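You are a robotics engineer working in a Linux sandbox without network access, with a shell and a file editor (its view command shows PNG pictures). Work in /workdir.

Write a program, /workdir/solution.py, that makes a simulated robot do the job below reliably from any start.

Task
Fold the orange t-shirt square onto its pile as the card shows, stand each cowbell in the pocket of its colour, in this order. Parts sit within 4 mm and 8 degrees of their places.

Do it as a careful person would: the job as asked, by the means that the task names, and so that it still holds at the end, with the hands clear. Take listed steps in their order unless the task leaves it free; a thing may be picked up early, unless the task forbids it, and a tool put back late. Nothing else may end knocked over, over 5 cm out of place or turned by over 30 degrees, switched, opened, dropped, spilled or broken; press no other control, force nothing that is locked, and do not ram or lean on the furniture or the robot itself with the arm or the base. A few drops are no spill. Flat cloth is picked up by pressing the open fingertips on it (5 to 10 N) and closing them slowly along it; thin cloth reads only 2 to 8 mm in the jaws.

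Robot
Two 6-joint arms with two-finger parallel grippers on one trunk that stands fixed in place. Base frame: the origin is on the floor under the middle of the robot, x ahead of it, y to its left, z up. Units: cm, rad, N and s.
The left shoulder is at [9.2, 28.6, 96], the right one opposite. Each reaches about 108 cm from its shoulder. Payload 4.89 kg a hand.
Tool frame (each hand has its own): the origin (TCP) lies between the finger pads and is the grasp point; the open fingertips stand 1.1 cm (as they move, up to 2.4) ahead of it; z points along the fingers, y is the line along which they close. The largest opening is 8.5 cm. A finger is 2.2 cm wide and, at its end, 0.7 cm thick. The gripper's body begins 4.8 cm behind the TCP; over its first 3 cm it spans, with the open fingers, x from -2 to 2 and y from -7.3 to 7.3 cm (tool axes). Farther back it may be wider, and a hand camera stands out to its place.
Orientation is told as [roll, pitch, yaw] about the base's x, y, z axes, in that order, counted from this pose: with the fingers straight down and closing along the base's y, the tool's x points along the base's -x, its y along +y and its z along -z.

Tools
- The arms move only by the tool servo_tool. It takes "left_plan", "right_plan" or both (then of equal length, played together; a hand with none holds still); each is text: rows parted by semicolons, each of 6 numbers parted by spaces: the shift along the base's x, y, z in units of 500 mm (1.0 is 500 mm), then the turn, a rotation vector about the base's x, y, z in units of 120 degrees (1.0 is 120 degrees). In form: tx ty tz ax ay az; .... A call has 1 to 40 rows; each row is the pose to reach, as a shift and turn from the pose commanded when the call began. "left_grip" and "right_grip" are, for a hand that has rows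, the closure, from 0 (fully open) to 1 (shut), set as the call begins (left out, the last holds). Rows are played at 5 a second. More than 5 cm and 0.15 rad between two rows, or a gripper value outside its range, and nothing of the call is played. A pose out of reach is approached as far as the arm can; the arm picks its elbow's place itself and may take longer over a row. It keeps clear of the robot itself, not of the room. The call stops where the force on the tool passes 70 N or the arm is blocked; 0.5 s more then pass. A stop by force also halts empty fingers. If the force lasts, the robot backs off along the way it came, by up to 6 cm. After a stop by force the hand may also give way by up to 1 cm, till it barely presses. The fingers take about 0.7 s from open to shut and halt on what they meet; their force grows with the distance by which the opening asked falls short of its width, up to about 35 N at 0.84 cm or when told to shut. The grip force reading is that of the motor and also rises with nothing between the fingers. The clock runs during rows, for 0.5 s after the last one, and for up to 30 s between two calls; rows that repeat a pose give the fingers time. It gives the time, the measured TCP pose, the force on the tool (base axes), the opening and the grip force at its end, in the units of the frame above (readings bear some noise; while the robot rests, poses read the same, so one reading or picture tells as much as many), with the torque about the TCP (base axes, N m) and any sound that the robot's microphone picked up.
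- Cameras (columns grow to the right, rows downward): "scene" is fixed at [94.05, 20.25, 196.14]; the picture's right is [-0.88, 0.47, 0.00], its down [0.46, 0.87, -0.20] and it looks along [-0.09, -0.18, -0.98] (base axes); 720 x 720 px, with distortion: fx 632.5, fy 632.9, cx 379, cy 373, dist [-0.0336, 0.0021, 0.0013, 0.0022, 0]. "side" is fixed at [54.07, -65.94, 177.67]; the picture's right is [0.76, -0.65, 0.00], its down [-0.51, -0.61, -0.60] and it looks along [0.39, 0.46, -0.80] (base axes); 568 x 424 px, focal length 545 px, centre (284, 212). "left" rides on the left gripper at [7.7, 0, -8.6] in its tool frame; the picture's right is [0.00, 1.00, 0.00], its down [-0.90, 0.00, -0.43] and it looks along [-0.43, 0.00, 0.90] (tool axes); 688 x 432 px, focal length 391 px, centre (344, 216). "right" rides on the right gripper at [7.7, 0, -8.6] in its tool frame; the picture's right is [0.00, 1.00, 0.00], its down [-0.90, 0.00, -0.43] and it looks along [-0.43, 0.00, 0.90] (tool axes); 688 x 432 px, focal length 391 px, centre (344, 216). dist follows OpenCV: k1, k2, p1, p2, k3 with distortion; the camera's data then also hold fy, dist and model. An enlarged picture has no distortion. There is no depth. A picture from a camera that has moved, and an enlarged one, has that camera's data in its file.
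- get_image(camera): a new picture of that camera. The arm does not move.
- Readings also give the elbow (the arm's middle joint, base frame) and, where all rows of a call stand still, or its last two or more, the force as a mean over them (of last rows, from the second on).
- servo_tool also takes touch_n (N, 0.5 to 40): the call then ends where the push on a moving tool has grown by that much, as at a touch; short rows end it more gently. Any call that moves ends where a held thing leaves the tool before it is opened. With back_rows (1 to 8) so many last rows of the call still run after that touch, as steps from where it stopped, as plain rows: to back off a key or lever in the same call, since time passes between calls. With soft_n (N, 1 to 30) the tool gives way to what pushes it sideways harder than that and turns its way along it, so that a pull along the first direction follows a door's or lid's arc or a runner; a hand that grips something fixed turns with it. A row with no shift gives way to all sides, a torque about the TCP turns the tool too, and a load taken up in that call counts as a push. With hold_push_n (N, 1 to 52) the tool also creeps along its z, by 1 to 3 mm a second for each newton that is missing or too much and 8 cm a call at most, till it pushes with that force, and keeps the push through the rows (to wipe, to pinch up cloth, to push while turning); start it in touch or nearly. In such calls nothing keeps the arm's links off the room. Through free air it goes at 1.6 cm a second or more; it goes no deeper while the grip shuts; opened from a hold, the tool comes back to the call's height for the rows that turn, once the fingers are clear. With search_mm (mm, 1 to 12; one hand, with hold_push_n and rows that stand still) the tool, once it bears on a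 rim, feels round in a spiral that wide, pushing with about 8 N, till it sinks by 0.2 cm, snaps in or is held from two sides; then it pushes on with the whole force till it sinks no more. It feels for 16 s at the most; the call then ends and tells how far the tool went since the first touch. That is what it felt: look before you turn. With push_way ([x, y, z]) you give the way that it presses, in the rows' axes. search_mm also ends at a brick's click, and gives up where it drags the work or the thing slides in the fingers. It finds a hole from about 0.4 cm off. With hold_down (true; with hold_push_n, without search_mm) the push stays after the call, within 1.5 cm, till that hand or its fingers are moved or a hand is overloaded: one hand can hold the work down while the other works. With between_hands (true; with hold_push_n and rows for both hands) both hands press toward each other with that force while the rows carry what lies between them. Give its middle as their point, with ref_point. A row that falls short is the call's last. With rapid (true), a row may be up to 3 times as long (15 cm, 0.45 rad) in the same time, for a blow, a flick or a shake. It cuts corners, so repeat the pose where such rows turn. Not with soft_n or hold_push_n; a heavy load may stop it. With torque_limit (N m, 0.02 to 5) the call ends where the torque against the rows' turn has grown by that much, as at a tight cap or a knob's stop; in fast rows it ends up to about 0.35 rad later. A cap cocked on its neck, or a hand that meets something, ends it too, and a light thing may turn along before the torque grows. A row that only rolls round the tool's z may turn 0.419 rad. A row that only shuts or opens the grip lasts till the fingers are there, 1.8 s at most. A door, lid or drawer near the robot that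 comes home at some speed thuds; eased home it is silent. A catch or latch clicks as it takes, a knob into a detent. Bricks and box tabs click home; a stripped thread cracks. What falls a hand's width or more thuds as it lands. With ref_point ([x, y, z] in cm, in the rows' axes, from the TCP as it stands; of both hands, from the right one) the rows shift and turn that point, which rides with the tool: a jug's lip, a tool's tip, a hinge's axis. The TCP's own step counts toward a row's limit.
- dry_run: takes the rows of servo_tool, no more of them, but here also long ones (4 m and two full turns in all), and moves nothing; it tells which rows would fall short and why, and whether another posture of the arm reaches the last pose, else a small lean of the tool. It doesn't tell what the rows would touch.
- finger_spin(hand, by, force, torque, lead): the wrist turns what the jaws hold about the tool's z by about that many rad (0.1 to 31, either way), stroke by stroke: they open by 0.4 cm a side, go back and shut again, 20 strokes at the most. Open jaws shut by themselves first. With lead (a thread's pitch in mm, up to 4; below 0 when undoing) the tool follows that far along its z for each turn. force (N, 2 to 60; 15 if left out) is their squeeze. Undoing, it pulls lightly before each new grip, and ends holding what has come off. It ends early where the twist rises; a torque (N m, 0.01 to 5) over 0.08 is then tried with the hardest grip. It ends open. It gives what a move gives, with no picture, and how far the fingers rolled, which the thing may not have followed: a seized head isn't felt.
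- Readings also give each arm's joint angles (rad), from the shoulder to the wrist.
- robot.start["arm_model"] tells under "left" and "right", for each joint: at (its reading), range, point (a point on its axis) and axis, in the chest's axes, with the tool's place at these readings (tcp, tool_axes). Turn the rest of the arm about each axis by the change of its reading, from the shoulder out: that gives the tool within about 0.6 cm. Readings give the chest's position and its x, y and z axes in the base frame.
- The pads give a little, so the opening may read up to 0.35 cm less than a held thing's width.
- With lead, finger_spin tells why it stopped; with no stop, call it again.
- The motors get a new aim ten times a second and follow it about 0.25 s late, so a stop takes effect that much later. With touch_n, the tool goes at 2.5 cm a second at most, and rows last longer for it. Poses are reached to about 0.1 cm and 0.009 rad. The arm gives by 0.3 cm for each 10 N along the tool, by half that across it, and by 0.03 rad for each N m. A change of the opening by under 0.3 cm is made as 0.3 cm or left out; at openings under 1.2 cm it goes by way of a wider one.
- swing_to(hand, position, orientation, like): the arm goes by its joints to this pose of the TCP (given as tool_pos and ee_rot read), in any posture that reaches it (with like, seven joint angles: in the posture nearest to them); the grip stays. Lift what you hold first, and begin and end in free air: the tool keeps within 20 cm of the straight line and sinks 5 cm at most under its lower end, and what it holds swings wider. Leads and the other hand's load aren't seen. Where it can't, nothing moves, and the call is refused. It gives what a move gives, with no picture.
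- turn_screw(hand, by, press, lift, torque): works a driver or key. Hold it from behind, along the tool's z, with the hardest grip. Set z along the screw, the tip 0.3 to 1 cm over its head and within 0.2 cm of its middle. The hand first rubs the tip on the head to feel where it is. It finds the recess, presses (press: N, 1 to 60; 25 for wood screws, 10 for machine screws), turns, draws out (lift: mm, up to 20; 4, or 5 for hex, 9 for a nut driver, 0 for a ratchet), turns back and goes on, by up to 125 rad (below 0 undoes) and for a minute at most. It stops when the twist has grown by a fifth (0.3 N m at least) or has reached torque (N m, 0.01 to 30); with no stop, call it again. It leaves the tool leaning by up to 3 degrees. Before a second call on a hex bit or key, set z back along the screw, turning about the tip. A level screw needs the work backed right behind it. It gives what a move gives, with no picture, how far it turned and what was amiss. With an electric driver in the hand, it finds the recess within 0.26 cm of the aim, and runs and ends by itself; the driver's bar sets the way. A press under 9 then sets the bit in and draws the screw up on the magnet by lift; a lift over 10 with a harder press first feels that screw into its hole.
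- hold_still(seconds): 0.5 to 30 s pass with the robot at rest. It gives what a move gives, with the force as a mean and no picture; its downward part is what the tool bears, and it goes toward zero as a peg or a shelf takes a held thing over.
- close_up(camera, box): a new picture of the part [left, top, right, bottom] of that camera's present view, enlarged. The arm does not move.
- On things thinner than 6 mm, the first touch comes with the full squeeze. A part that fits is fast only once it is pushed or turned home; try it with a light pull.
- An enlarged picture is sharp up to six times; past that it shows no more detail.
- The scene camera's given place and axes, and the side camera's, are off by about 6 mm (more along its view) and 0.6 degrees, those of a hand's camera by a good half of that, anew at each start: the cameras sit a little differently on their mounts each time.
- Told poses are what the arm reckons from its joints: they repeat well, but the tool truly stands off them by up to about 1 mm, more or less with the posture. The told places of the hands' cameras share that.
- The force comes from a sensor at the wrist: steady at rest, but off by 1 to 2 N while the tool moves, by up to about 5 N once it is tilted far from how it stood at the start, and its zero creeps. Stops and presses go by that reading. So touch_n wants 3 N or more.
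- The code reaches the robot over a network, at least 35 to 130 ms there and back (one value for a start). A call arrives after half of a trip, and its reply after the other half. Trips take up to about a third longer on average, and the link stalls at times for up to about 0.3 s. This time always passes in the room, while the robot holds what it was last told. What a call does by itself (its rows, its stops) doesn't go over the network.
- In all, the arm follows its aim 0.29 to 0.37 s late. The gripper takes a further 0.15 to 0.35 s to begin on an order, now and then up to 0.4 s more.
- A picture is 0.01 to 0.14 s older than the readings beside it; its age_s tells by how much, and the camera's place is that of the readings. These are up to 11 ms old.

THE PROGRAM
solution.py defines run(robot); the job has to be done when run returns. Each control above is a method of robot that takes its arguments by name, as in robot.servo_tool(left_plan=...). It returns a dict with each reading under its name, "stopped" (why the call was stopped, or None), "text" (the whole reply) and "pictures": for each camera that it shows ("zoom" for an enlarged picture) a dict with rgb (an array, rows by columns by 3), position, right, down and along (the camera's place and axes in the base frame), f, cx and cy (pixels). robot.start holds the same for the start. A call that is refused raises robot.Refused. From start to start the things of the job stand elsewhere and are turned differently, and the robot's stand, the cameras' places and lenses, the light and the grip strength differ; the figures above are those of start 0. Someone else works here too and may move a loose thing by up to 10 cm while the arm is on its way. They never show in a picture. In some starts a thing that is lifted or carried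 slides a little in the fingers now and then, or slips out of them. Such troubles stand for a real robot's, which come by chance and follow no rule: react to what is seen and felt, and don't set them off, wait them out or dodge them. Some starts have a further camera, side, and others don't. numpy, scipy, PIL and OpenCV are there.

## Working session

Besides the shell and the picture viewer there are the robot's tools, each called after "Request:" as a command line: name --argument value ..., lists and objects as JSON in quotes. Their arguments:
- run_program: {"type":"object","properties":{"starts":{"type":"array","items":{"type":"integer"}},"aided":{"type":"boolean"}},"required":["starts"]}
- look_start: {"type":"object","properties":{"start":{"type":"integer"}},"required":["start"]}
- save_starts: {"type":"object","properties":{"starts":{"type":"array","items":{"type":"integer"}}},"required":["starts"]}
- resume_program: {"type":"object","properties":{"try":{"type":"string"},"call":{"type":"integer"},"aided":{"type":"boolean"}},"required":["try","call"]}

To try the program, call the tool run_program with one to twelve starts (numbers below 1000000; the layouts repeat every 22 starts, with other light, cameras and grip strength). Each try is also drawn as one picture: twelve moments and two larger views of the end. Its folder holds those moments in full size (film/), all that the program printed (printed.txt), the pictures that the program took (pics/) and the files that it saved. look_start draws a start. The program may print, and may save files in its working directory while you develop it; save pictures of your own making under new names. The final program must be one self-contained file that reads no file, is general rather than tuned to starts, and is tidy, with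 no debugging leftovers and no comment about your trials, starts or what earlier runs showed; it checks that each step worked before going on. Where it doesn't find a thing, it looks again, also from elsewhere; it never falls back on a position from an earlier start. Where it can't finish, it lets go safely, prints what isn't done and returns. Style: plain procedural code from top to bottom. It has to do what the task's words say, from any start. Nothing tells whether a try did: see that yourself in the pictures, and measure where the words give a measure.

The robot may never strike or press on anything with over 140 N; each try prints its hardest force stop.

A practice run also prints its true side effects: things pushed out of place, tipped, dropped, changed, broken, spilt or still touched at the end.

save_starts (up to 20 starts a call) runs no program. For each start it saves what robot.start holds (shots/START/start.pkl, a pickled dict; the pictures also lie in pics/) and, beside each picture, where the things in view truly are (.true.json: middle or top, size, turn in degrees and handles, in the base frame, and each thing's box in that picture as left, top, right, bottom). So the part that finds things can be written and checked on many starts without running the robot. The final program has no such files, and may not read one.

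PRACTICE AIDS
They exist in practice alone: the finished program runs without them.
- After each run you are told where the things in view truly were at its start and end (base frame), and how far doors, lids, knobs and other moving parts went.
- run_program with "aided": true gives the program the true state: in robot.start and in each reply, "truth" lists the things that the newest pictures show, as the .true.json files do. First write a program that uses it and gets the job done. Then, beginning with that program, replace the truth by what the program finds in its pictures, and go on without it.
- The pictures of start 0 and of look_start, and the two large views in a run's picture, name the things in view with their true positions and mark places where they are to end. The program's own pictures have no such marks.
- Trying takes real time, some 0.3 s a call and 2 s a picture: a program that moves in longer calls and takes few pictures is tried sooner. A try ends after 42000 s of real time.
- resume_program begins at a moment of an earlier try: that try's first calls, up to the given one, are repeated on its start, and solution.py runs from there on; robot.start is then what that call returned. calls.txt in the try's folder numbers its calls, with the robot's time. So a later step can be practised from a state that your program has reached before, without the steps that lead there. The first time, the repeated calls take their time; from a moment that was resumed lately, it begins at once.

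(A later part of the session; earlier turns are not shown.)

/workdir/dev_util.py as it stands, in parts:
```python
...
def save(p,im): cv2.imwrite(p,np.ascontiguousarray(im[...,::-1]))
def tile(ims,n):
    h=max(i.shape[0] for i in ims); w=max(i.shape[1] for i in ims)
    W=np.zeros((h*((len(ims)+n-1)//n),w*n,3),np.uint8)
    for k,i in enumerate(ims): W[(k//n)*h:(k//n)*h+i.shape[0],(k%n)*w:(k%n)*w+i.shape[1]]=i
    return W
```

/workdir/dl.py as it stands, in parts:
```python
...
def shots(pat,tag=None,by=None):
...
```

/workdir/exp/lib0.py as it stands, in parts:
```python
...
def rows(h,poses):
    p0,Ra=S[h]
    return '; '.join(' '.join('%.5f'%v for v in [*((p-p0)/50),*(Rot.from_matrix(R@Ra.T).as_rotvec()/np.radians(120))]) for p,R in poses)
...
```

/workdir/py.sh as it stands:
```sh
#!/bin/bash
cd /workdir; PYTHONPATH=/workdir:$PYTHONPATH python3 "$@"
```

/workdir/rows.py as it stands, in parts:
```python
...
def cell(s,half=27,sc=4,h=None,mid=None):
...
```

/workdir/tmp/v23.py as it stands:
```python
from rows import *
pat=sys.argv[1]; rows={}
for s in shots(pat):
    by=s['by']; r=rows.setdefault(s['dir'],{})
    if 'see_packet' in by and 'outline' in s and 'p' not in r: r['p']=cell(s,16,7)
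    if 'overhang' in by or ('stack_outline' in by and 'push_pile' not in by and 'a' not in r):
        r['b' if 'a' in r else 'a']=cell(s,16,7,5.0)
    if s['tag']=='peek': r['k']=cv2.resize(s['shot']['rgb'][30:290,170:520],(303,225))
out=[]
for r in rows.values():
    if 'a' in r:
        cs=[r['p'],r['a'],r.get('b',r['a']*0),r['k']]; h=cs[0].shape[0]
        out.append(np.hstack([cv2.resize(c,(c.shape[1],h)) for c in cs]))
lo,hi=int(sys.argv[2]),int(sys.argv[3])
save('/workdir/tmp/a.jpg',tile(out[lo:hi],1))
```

```bash
cd /workdir && for d in runs/024_*; do echo "== $d"; grep -E 'PINCH.*False|STOP.*(block|70|passed)|\[.*(reach|body)|Traceback|PRINT|OVERHANG|REFUSED|FETCHED|PUSHED|PICK.*None|CARRIED.*False' $d/log.txt | sed -E "s/\{'centre.*//" | cut -c1-150; done; python3 tmp/skew.py '024*'
```

```text
== runs/024_start1760
FETCHED [14.48, -84.2] [14.26, -84.26] 15.02 [10.78, 9.02] pile0 [16.0, -83.0, 1.0] 11 pile1 [15.0, -84.2, 3.1] 14
OVERHANG [0.78, 1.27, -0.02, 0.63] at [7.41, 10.1] pile0 [16.0, -83.0, 1.0] 11 pile1 [15.0, -84.2, 3.1] 14 
PUSHED [20.11, -98.57] [20.48, -98.28] 15.02 [10.78, 9.02] pile0 [21.7, -97.2, 1.0] 12 pile1 [20.7, -98.4, 3.1] 15 
CARRIED red False {'into_pocket': True}
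== runs/024_start1763
FETCHED [9.93, -68.74] [9.95, -68.6] -5.31 [10.6, 9.17] pile0 [11.6, -69.3, 1.0] -8 pile1 [10.6, -69.1, 3.1] -5
OVERHANG [1.58, 0.07, -0.26, 1.4] at [7.46, -10.37] pile0 [11.6, -69.3, 1.0] -8 pile1 [10.6, -69.1, 3.1] -5 
PUSHED [15.22, -97.24] [14.38, -96.78] -5.31 [10.6, 9.17] pile0 [15.5, -97.3, 1.0] -9 pile1 [14.4, -97.0, 3.1] -6 
== runs/024_start1768
FETCHED [12.3, -67.52] [12.28, -67.64] -29.58 [10.69, 9.11] pile0 [13.6, -67.5, 1.0] -32 pile1 [12.7, -67.8, 3.1] -30
OVERHANG [1.25, 0.64, 0.24, 0.49] at [6.94, 9.56] pile0 [13.6, -67.5, 1.0] -32 pile1 [12.7, -67.8, 3.1] -30 
PUSHED [18.25, -89.02] [17.08, -89.34] -29.58 [10.69, 9.11] pile0 [18.1, -89.1, 1.0] -35 pile1 [17.5, -89.3, 3.1] -33 
== runs/024_start1771
FETCHED [11.72, -79.51] [11.63, -79.69] -8.33 [10.69, 9.07] pile0 [13.2, -80.3, 1.0] -11 pile1 [12.2, -80.0, 3.1] -8
OVERHANG [0.39, 0.77, 0.54, 1.59] at [3.44, -10.41] pile0 [13.2, -80.3, 1.0] -11 pile1 [12.2, -80.0, 3.1] -8 
OVERHANG [0.36, 0.77, 0.54, 1.59] at [3.3, -10.4] pile0 [13.2, -80.3, 1.0] -11 pile1 [12.2, -80.0, 3.1] -8 
OVERHANG [0.36, 0.77, 0.54, 1.59] at [3.09, -10.4] pile0 [13.2, -80.3, 1.0] -11 pile1 [12.2, -80.0, 3.1] -8 
PUSHED [15.88, -102.01] [14.55, -101.97] -8.33 [10.69, 9.07] pile0 [16.4, -102.2, 1.0] -11 pile1 [15.3, -101.8, 3.1] -9 
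== runs/024_start1772
FETCHED [11.57, -62.45] [11.69, -62.34] -20.1 [10.73, 9.1] pile0 [12.9, -62.3, 1.0] -22 pile1 [11.9, -62.6, 3.1] -20
OVERHANG [1.09, 1.73, 0.08, 0.76] at [6.22, 10.66] pile0 [12.9, -62.3, 1.0] -22 pile1 [11.9, -62.6, 3.1] -20 
OVERHANG [1.09, 1.49, 0.12, 0.78] at [5.98, 10.44] pile0 [12.9, -62.3, 1.0] -22 pile1 [11.9, -62.6, 3.1] -20 
PUSHED [19.14, -93.95] [18.8, -93.44] -20.1 [10.73, 9.1] pile0 [19.3, -93.4, 1.0] -22 pile1 [18.5, -93.6, 3.1] -18 
CARRIED gold False {'into_pocket': True}
CARRIED red False {'into_pocket': True}
== runs/024_start1773
CARRIED silver False {}
FETCHED [12.22, -73.58] [12.08, -73.44] 22.04 [10.83, 9.62] pile0 [13.5, -72.1, 1.0] 18 pile1 [12.7, -73.7, 3.1] 23
OVERHANG [1.97, 1.28, 0.21, 1.0] at [5.62, 10.72] pile0 [13.5, -72.1, 1.0] 18 pile1 [12.7, -73.7, 3.1] 23 
PUSHED [21.96, -91.08] [22.28, -90.67] 22.04 [10.83, 9.62] pile0 [22.9, -89.7, 1.0] 19 pile1 [22.2, -91.2, 3.1] 24 
== runs/024_start1774
CARRIED gold False {}
FETCHED [9.94, -80.39] [10.0, -80.15] 3.99 [10.66, 9.14] pile0 [12.0, -79.7, 1.0] 2 pile1 [10.8, -80.4, 3.1] 5
OVERHANG [2.59, 0.41, 0.15, 0.17] at [3.24, 9.32] pile0 [12.0, -79.7, 1.0] 2 pile1 [10.8, -80.4, 3.1] 5 
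PUSHED [19.28, -87.39] [19.18, -88.19] 3.99 [10.66, 9.14] pile0 [19.5, -88.3, 1.0] -2 pile1 [18.6, -88.5, 3.1] 0 
CARRIED green False {'into_pocket': True}
== runs/024_start1776
FETCHED [37.42, -31.05] [37.29, -30.89] 11.31 [10.73, 9.12] pile0 [38.7, -29.7, 1.0] 9 pile1 [37.6, -30.9, 3.1] 12
OVERHANG [1.04, 0.37, -0.22, 0.88] at [3.89, -9.77] pile0 [38.7, -29.7, 1.0] 9 pile1 [37.6, -30.9, 3.1] 12 
PRINT Not done: the pile is not back in its place.
PUSHED [15.94, -89.55] [20.72, -90.67] 11.31 [10.73, 9.12] pile0 [21.3, -89.4, 1.0] 8 pile1 [20.1, -90.6, 3.1] 10 
== runs/024_start1777
CARRIED red False {}
CARRIED red False {}
FETCHED [10.66, -70.49] [10.69, -70.29] -4.09 [10.69, 9.24] pile0 [12.1, -70.5, 1.0] -6 pile1 [11.1, -70.5, 3.1] -4
OVERHANG [3.06, 1.87, -0.27, 0.68] at [5.84, 10.94] pile0 [12.1, -70.5, 1.0] -6 pile1 [11.1, -70.5, 3.1] -4 
OVERHANG [3.06, 1.67, -0.1, 0.66] at [5.65, 10.76] pile0 [12.1, -70.5, 1.0] -6 pile1 [11.1, -70.5, 3.1] -4 
OVERHANG [3.04, 1.65, -0.26, 0.66] at [5.45, 10.68] pile0 [12.1, -70.5, 1.0] -6 pile1 [11.1, -70.5, 3.1] -4 
PUSHED [16.25, -94.12] [16.25, -94.22] -4.09 [10.69, 9.24] pile0 [16.2, -93.9, 1.0] -8 pile1 [15.2, -93.7, 3.1] -4 
CARRIED silver False {'into_pocket': True}
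== runs/024_start1793
FETCHED [11.04, -77.15] [11.04, -77.23] -8.13 [10.76, 9.05] pile0 [12.8, -77.3, 1.0] -11 pile1 [11.8, -76.9, 3.1] -8
OVERHANG [1.32, -0.31, 0.27, 1.61] at [3.19, -10.47] pile0 [12.8, -77.3, 1.0] -11 pile1 [11.8, -76.9, 3.1] -8 
OVERHANG [1.4, -0.37, 0.24, 1.58] at [3.11, -10.44] pile0 [12.8, -77.3, 1.0] -11 pile1 [11.8, -76.9, 3.1] -8 
OVERHANG [1.4, -0.34, 0.27, 1.58] at [3.11, -10.45] pile0 [12.8, -77.3, 1.0] -11 pile1 [11.8, -76.9, 3.1] -8 
PUSHED [15.54, -102.09] [14.37, -103.15] -8.13 [10.76, 9.05] pile0 [16.0, -102.4, 1.0] -11 pile1 [14.9, -102.0, 3.1] -9 
== runs/024_start1796
CARRIED red False {}
CARRIED blue False {}
FETCHED [10.04, -78.64] [9.87, -78.27] 4.76 [10.75, 9.15] pile0 [11.6, -77.9, 1.0] 3 pile1 [10.4, -78.7, 3.1] 6
OVERHANG [2.18, 0.75, -0.1, -0.37] at [5.84, 9.66] pile0 [11.6, -77.9, 1.0] 3 pile1 [10.4, -78.7, 3.1] 6 
PUSHED [20.53, -87.14] [20.26, -87.65] 4.76 [10.75, 9.15] pile0 [20.9, -87.9, 1.0] 1 pile1 [19.9, -88.4, 3.1] 4 
CARRIED red False {'into_pocket': True}
== runs/024_start1798
FETCHED [36.77, -31.05] [36.74, -30.7] 13.71 [10.68, 9.11] pile0 [38.2, -29.6, 1.0] 10 pile1 [37.1, -30.8, 3.1] 13
OVERHANG [0.36, 0.01, 0.48, 1.44] at [2.3, -10.34] pile0 [38.2, -29.6, 1.0] 10 pile1 [37.1, -30.8, 3.1] 13 
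PRINT Not done: the pile is not back in its place.
PUSHED [16.21, -89.55] [22.14, -90.0] 13.71 [10.68, 9.11] pile0 [23.2, -88.2, 1.0] 10 pile1 [22.1, -89.4, 3.1] 13 
1760 L0    P size 19.3x16.1 hem -0.2 -1.3 (mid -0.7 gap 1.2, at 9.4) neck -0.4 at 9.3 
           S size 20.9x15.9 off +0.2,+0.5  +3° hem +1.5 -0.8 (mid +0.3 gap 2.3, at 10.4) neck +0.4 at 9.8
1763 L3  M P size 19.9x15.3 off +0.0,+0.0  -0° hem +0.5 -2.0 (mid -0.7 gap 2.5, at 9.2) neck -0.3 at 9.8 
           S size 21.7x16.6 off -0.1,+1.2  +8° hem +4.5 -0.3 (mid +2.1 gap 4.9, at 10.2) neck +1.4 at 8.8
1768 L8    P size 19.6x16.3 hem +0.6 -1.2 (mid -0.3 gap 1.7, at 9.5) neck +0.4 at 9.4 
           S size 21.5x15.8 off +0.2,+0.1  +3° hem +1.5 -2.0 (mid -0.3 gap 3.6, at 10.7) neck -1.0 at 9.4
1771 L11   P size 18.9x17.4 hem +0.5 -2.1 (mid -0.8 gap 2.6, at 9.2) neck -0.4 at 10.3 
           S size 19.9x17.6 off -0.5,-1.3  -3° hem -0.3 -4.9 (mid -2.6 gap 4.5, at 9.5) neck -0.8 at 9.5
1772 L12   P size 20.5x16.3 hem +0.5 -1.8 (mid -0.6 gap 2.4, at 10.1) neck -0.5 at 10.1 
           S size 21.2x17.8 off +0.1,+0.0  -2° hem +1.6 -2.5 (mid -0.4 gap 4.1, at 10.8) neck +0.7 at 9.3
1773 L13 M P size 21.1x14.3 off +0.0,+0.0  -0° hem +1.6 -1.1 (mid +0.2 gap 2.7, at 8.4) neck +1.2 at 6.0 
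           S size 21.9x17.3 off +0.9,-0.8  -3° hem +1.0 -4.0 (mid -1.5 gap 5.0, at 10.3) neck +1.6 at 8.9
1774 L14 M P size 19.5x15.1 off +0.0,+0.0  -0° hem +0.4 -0.8 (mid -0.2 gap 1.2, at 9.2) neck -0.3 at 9.7 
           S size 16.7x15.6 off -0.7,-0.5  +6° hem +1.6 -3.5 (mid -1.0 gap 5.1, at 11.1) neck +0.5 at 7.9
1776 L16   P size 19.0x17.0 hem -1.4 -2.4 (mid -1.9 gap 1.1, at 9.3) neck -0.3 at 10.1 
           S size 20.7x16.0 off +0.0,-0.5  -6° hem +0.0 -4.1 (mid -2.0 gap 4.1, at 10.5) neck +0.2 at 9.3
1777 L17 M P size 20.0x16.5 off +0.0,+0.0  -0° hem +0.9 -3.7 (mid -1.4 gap 4.6, at 9.3) neck +2.3 at 8.4 
           S size 19.2x17.6 off -0.1,-0.8  +5° hem +1.7 -5.0 (mid -1.6 gap 6.7, at 11.3) neck +2.7 at 8.4
1793 L11   P size 21.6x16.3 hem +0.4 -2.7 (mid -1.2 gap 3.1, at 9.9) neck -1.0 at 9.3 
           S size 22.2x16.1 off +0.5,-0.6  -1° hem -1.4 -4.7 (mid -3.0 gap 3.4, at 10.7) neck -3.0 at 8.8
1796 L14 M P size 20.2x15.4 off +0.0,+0.0  -0° hem +1.2 -0.3 (mid +0.5 gap 1.5, at 8.6) neck +1.4 at 6.2 
           S size 21.9x15.9 off +0.9,-1.9  -7° hem -1.5 -2.7 (mid -2.1 gap 1.2, at 10.2) neck +1.0 at 9.4
1798 L16   P size 20.0x16.5 hem +0.3 -1.6 (mid -0.7 gap 1.8, at 9.3) neck -0.9 at 10.8 
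           S size 21.0x16.5 off -0.7,+0.1  +0° hem +1.9 -2.7 (mid -0.4 gap 4.6, at 9.7) neck -1.6 at 9.1
```

```bash
cd /workdir && ./py.sh tmp/v23.py '024*' 0 6; cp tmp/a.jpg tmp/a1.jpg; ./py.sh tmp/v23.py '024*' 6 12
```

```text
(no output)
```

View /workdir/tmp/a1.jpg

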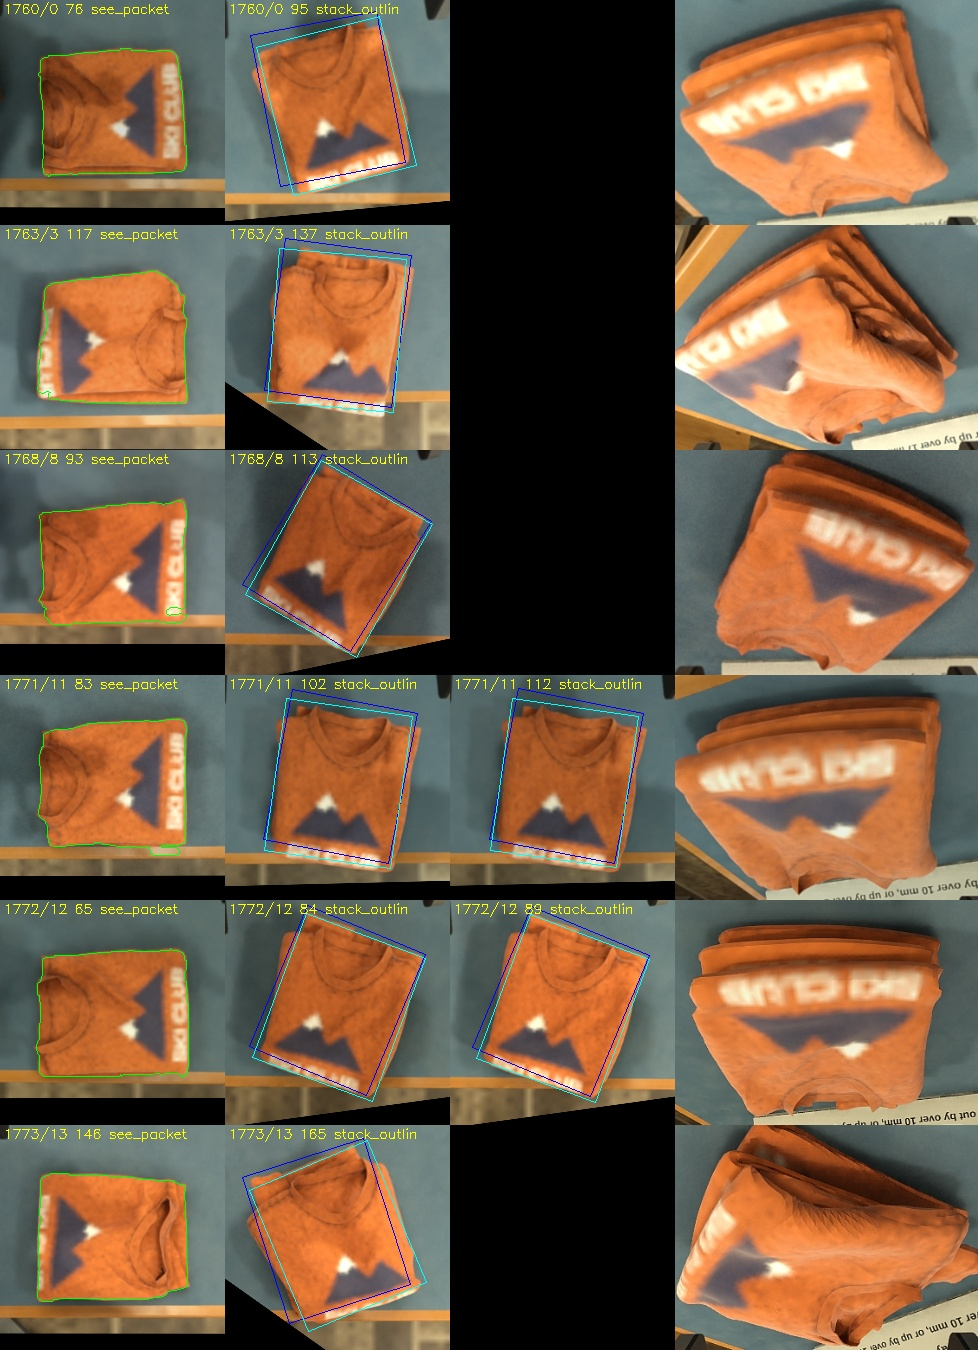

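View /workdir/tmp/a.jpg

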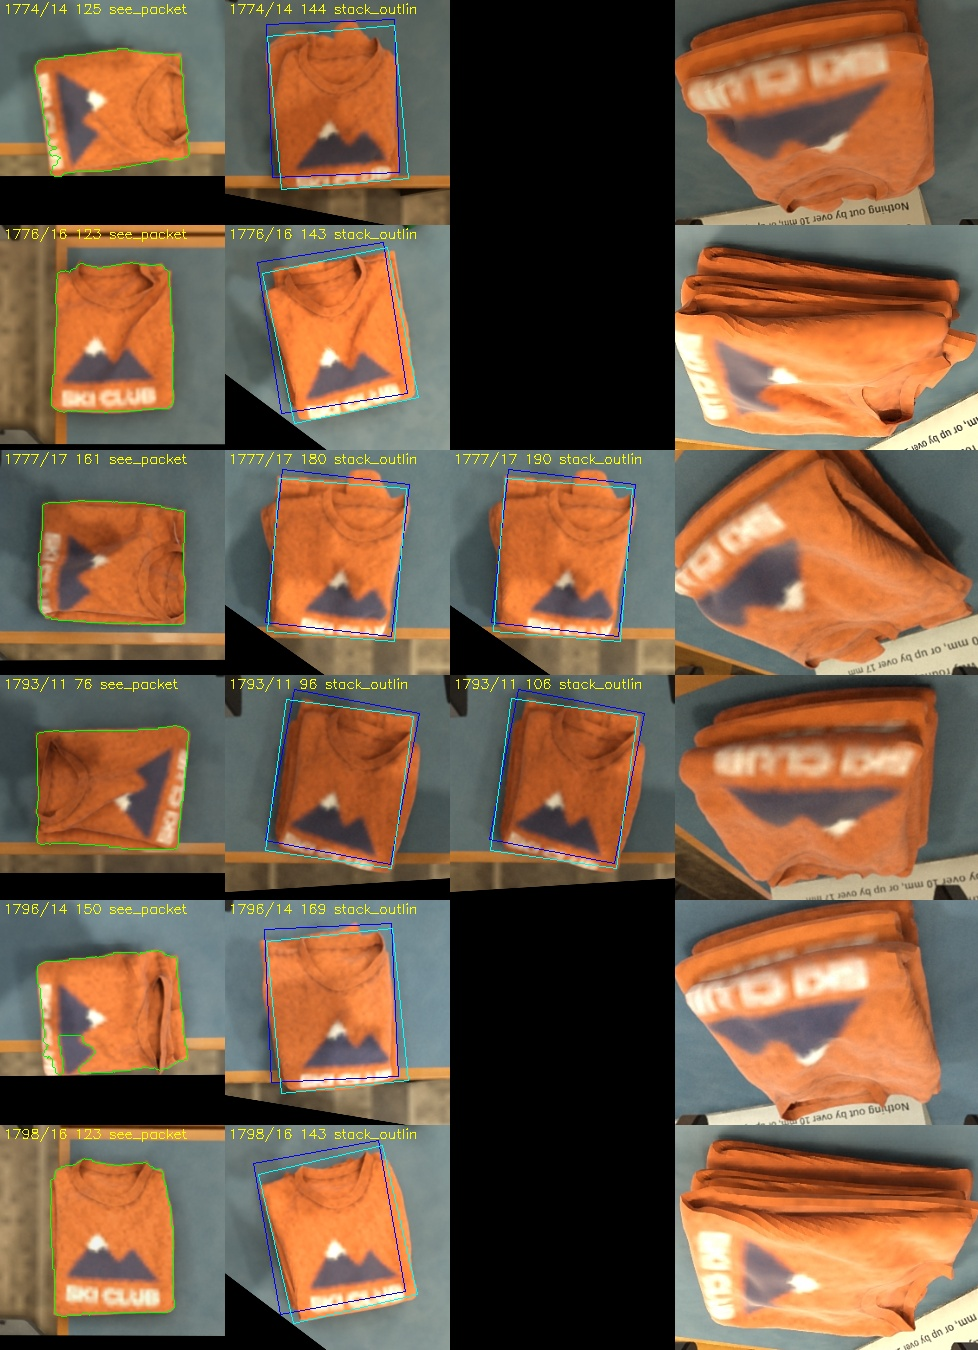

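```bash
cd /workdir && grep -B3 -A3 -E 'STOP.*' runs/024_start1796/log.txt | grep -B4 -A4 -E 'F\[[^]]*[0-9]{2}\.[0-9][^]]*\]' | sed -E 's/ real=[0-9]+//' | cut -c1-200 | head -30; grep -n 'force' runs/024_start1796/printed.txt | head; for k in 1760 1772 1773 1774 1777 1796; do echo == $k; grep -E "^(CARRIED|PICK|HELD|EXAMINED|CHECK|LOWER)|STOP.*held" runs/024_start$k/log.txt | sed -E 's/ real=[0-9]+//; s/ board true-fit.*//' | cut -c1-150 | awk '/^PICK/{b=""} /^LOWER/{b=b $2 " "; next} {b=b $0 "\n"} /^CARRIED.*False/{printf "%s", b; e=1; next} /^EXAMINED/&&e{print; e=0}'; done
```

```text
PILE [20.53, -87.14] 5.44 [10.72, 9.13] pile0 [22.3, -86.7, 1.0] 3 pile1 [21.1, -87.4, 3.1] 6
BERTH [10.04, -78.64]
153 travel<press_and_slide<fetch_pile t=414.5   | l [19.7, -85.3, 7.1] F[-0.9, -0.7, -0.6] w8.52 g0 | r [-52.8, -100.8, 28.2] F[-0.3, 0.4, -0.4] w8.52 g0
154 press_and_slide<fetch_pile<put_on_pile t=417.0 STOP stopped in row 10 (left hand): the force on the to  | l [19.7, -85.3, 3.8] F[-0.8, -0.3, 0.0] w8.52 g0
155 press_and_slide<fetch_pile<put_on_pile t=420.8   | l [9.2, -76.9, 3.3] F[8.3, -0.3, 19.0] w8.57 g0
156 press_and_slide<fetch_pile<put_on_pile t=422.3   | l [8.9, -76.5, 10.2] F[-0.4, 0.1, -0.9] w8.52 g0
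157 travel<look<find_pile t=426.7   | l [18.2, -27.1, 27.2] F[0.0, 0.3, -1.0] w8.52 g0 | r [3.9, -77.6, 30.1] F[0.1, -0.6, -0.9] w8.52 g0
--
204 carry_bell<advance_bells<seat_bells t=544.0   | l [15.9, -31.3, 7.2] F[-0.7, 0.3, -0.8] w2.35 g27
== 1760
PICK red ('left', 0, 2.5, [13.5, -21.6])
222 carry_bell<advance_bells<seat_bells t=479.6 STOP stopped in row 6 (left hand): the held thing left   | l [5.4, -26.6, 8.0] F[0.2, 0.1, -0.6] w0.00
CARRIED red False {'into_pocket': True}
EXAMINED red [8.53, -23.59] rest 1 floor 0.0 true [8.47, -23.54, 1.7] -95.0 81
== 1772
PICK gold ('left', 14, 2.5, [26.7, -43.3])
122 carry_bell<advance_bells<seat_bells t=330.1 STOP stopped in row 5 (left hand): the held thing left   | l [11.7, -19.8, 4.0] F[-0.4, -0.6, 0.3] w0.
CARRIED gold False {'into_pocket': True}
EXAMINED gold [8.85, -16.2] rest 0 floor 0.0 true [8.85, -16.25, 2.9] 106.5 0
PICK red ('left', 0, 2.5, [24.6, -32.8])
162 carry_bell<advance_bells<seat_bells t=432.7 STOP stopped in row 7 (left hand): the held thing left   | l [9.2, -17.6, 3.9] F[-0.5, 0.8, 0.3] w0.00
CARRIED red False {'into_pocket': True}
EXAMINED red [7.03, -11.3] rest 0 floor 0.0 true [6.99, -11.34, 2.9] -35.5 0
== 1773
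PICK silver ('left', 0, 2.5, [42.0, -16.0])
1.66 CARRIED silver False {}
EXAMINED silver [44.37, -14.34] rest 2 floor 0.0 true [44.55, -14.38, 1.6] -144.25 96
== 1774
PICK gold ('left', 0, 2.5, [34.5, -14.5])
010 carry_bell<set_aside<free_bell t=27.8 STOP stopped in row 19 (left hand): the held thing left  | l [22.9, -16.8, 7.0] F[0.6, 0.3, 0.6] w0.00 g23
CARRIED gold False {}
EXAMINED gold [17.0, -19.05] rest 0 floor 2.1 true [17.05, -18.92, 5.3] 8.0 0
PICK green ('left', 26, 2.5, [15.4, -14.9])
HELD green fit-exp [0.31, 0.0, 0.35] swing 6.0 true-exp [-0.27, 0.03, 0.29] tilt 2 true-fit [-0.3, 0.03, 0.06]
0.64 0.63 0.63 0.85 0.61 0.66 0.85 0.3 0.65 0.84 0.82 0.86 0.28 0.66 0.87 0.85 0.85 0.26 0.83 0.84 0.45 CARRIED green False {'into_pocket': True}
EXAMINED green [5.8, -18.53] rest 0 floor 0.0 true [5.95, -18.57, 2.9] -126.0 0
== 1777
PICK red ('left', 0, 2.5, [49.5, -32.5])
2.76 CARRIED red False {}
EXAMINED red [4.98, -34.22] rest 0 floor 0.0 true [4.82, -34.07, 2.9] 107.5 0
PICK red ('left', 0, 2.5, [49.5, -32.5])
2.76 CARRIED red False {}
EXAMINED red [4.87, -33.69] rest 0 floor 0.0 true [4.82, -33.5, 2.9] 107.5 0
PICK silver ('left', 0, 2.5, [14.8, -21.6])
2.72 CARRIED silver False {'into_pocket': True}
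EXAMINED silver [50.57, -16.21] rest 0 floor 0.0 true [50.37, -16.22, 2.9] -198.5 0
== 1796
PICK red ('left', 0, 2.5, [42.0, -44.5])
035 carry_bell<set_aside<free_bell t=91.4 STOP stopped in row 13 (left hand): the held thing left  | l [16.1, -37.6, 5.9] F[-0.2, -0.1, -0.3] w0.00 g1
CARRIED red False {}
EXAMINED red [23.71, -36.85] rest 0 floor 0.0 true [23.74, -36.97, 2.9] -192.25 0
PICK blue ('left', 1, 2.5, [42.0, -46.0])
1.83 CARRIED blue False {}
EXAMINED blue [19.43, -41.82] rest 0 floor 0.0 true [19.42, -41.84, 2.9] -26.25 0
PICK red ('left', 0, 2.5, [15.7, -20.4])
HELD red fit-exp [-0.06, -0.0, 0.25] swing 2.0 true-exp [-0.08, -0.06, -0.01] tilt 0 true-fit [0.08, -0.06, -0.26]
1.31 1.57 CARRIED red False {'into_pocket': True}
EXAMINED red [42.23, -37.17] rest 0 floor 0.0 true [42.2, -37.23, 2.9] -189.25 0
```

```bash
cd /workdir && cat > tmp/st2.py <<'E'
from rows import *
pat=sys.argv[1]; keep=[int(x) for x in sys.argv[2].split(',')]; rows={}
for s in shots(pat):
    if s['start'] not in keep: continue
    by=s['by']
    if 'outline' in s and ('fold_far' in by or 'fold_in_half' in by):
        c=cell(s,25,8); rows.setdefault(s['dir'],[]).append(c[50:340])
    if 'stack_outline' in by and len(rows[s['dir']])==2: rows[s['dir']].append(cv2.resize(cell(s,16,12,5.0),(290,290)))
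save('/workdir/tmp/a.jpg',tile([np.hstack(r) for r in rows.values()],1))
E
./py.sh tmp/st2.py '024*' 1763,1773,1774,1777,1796
```

```text
(no output)
```

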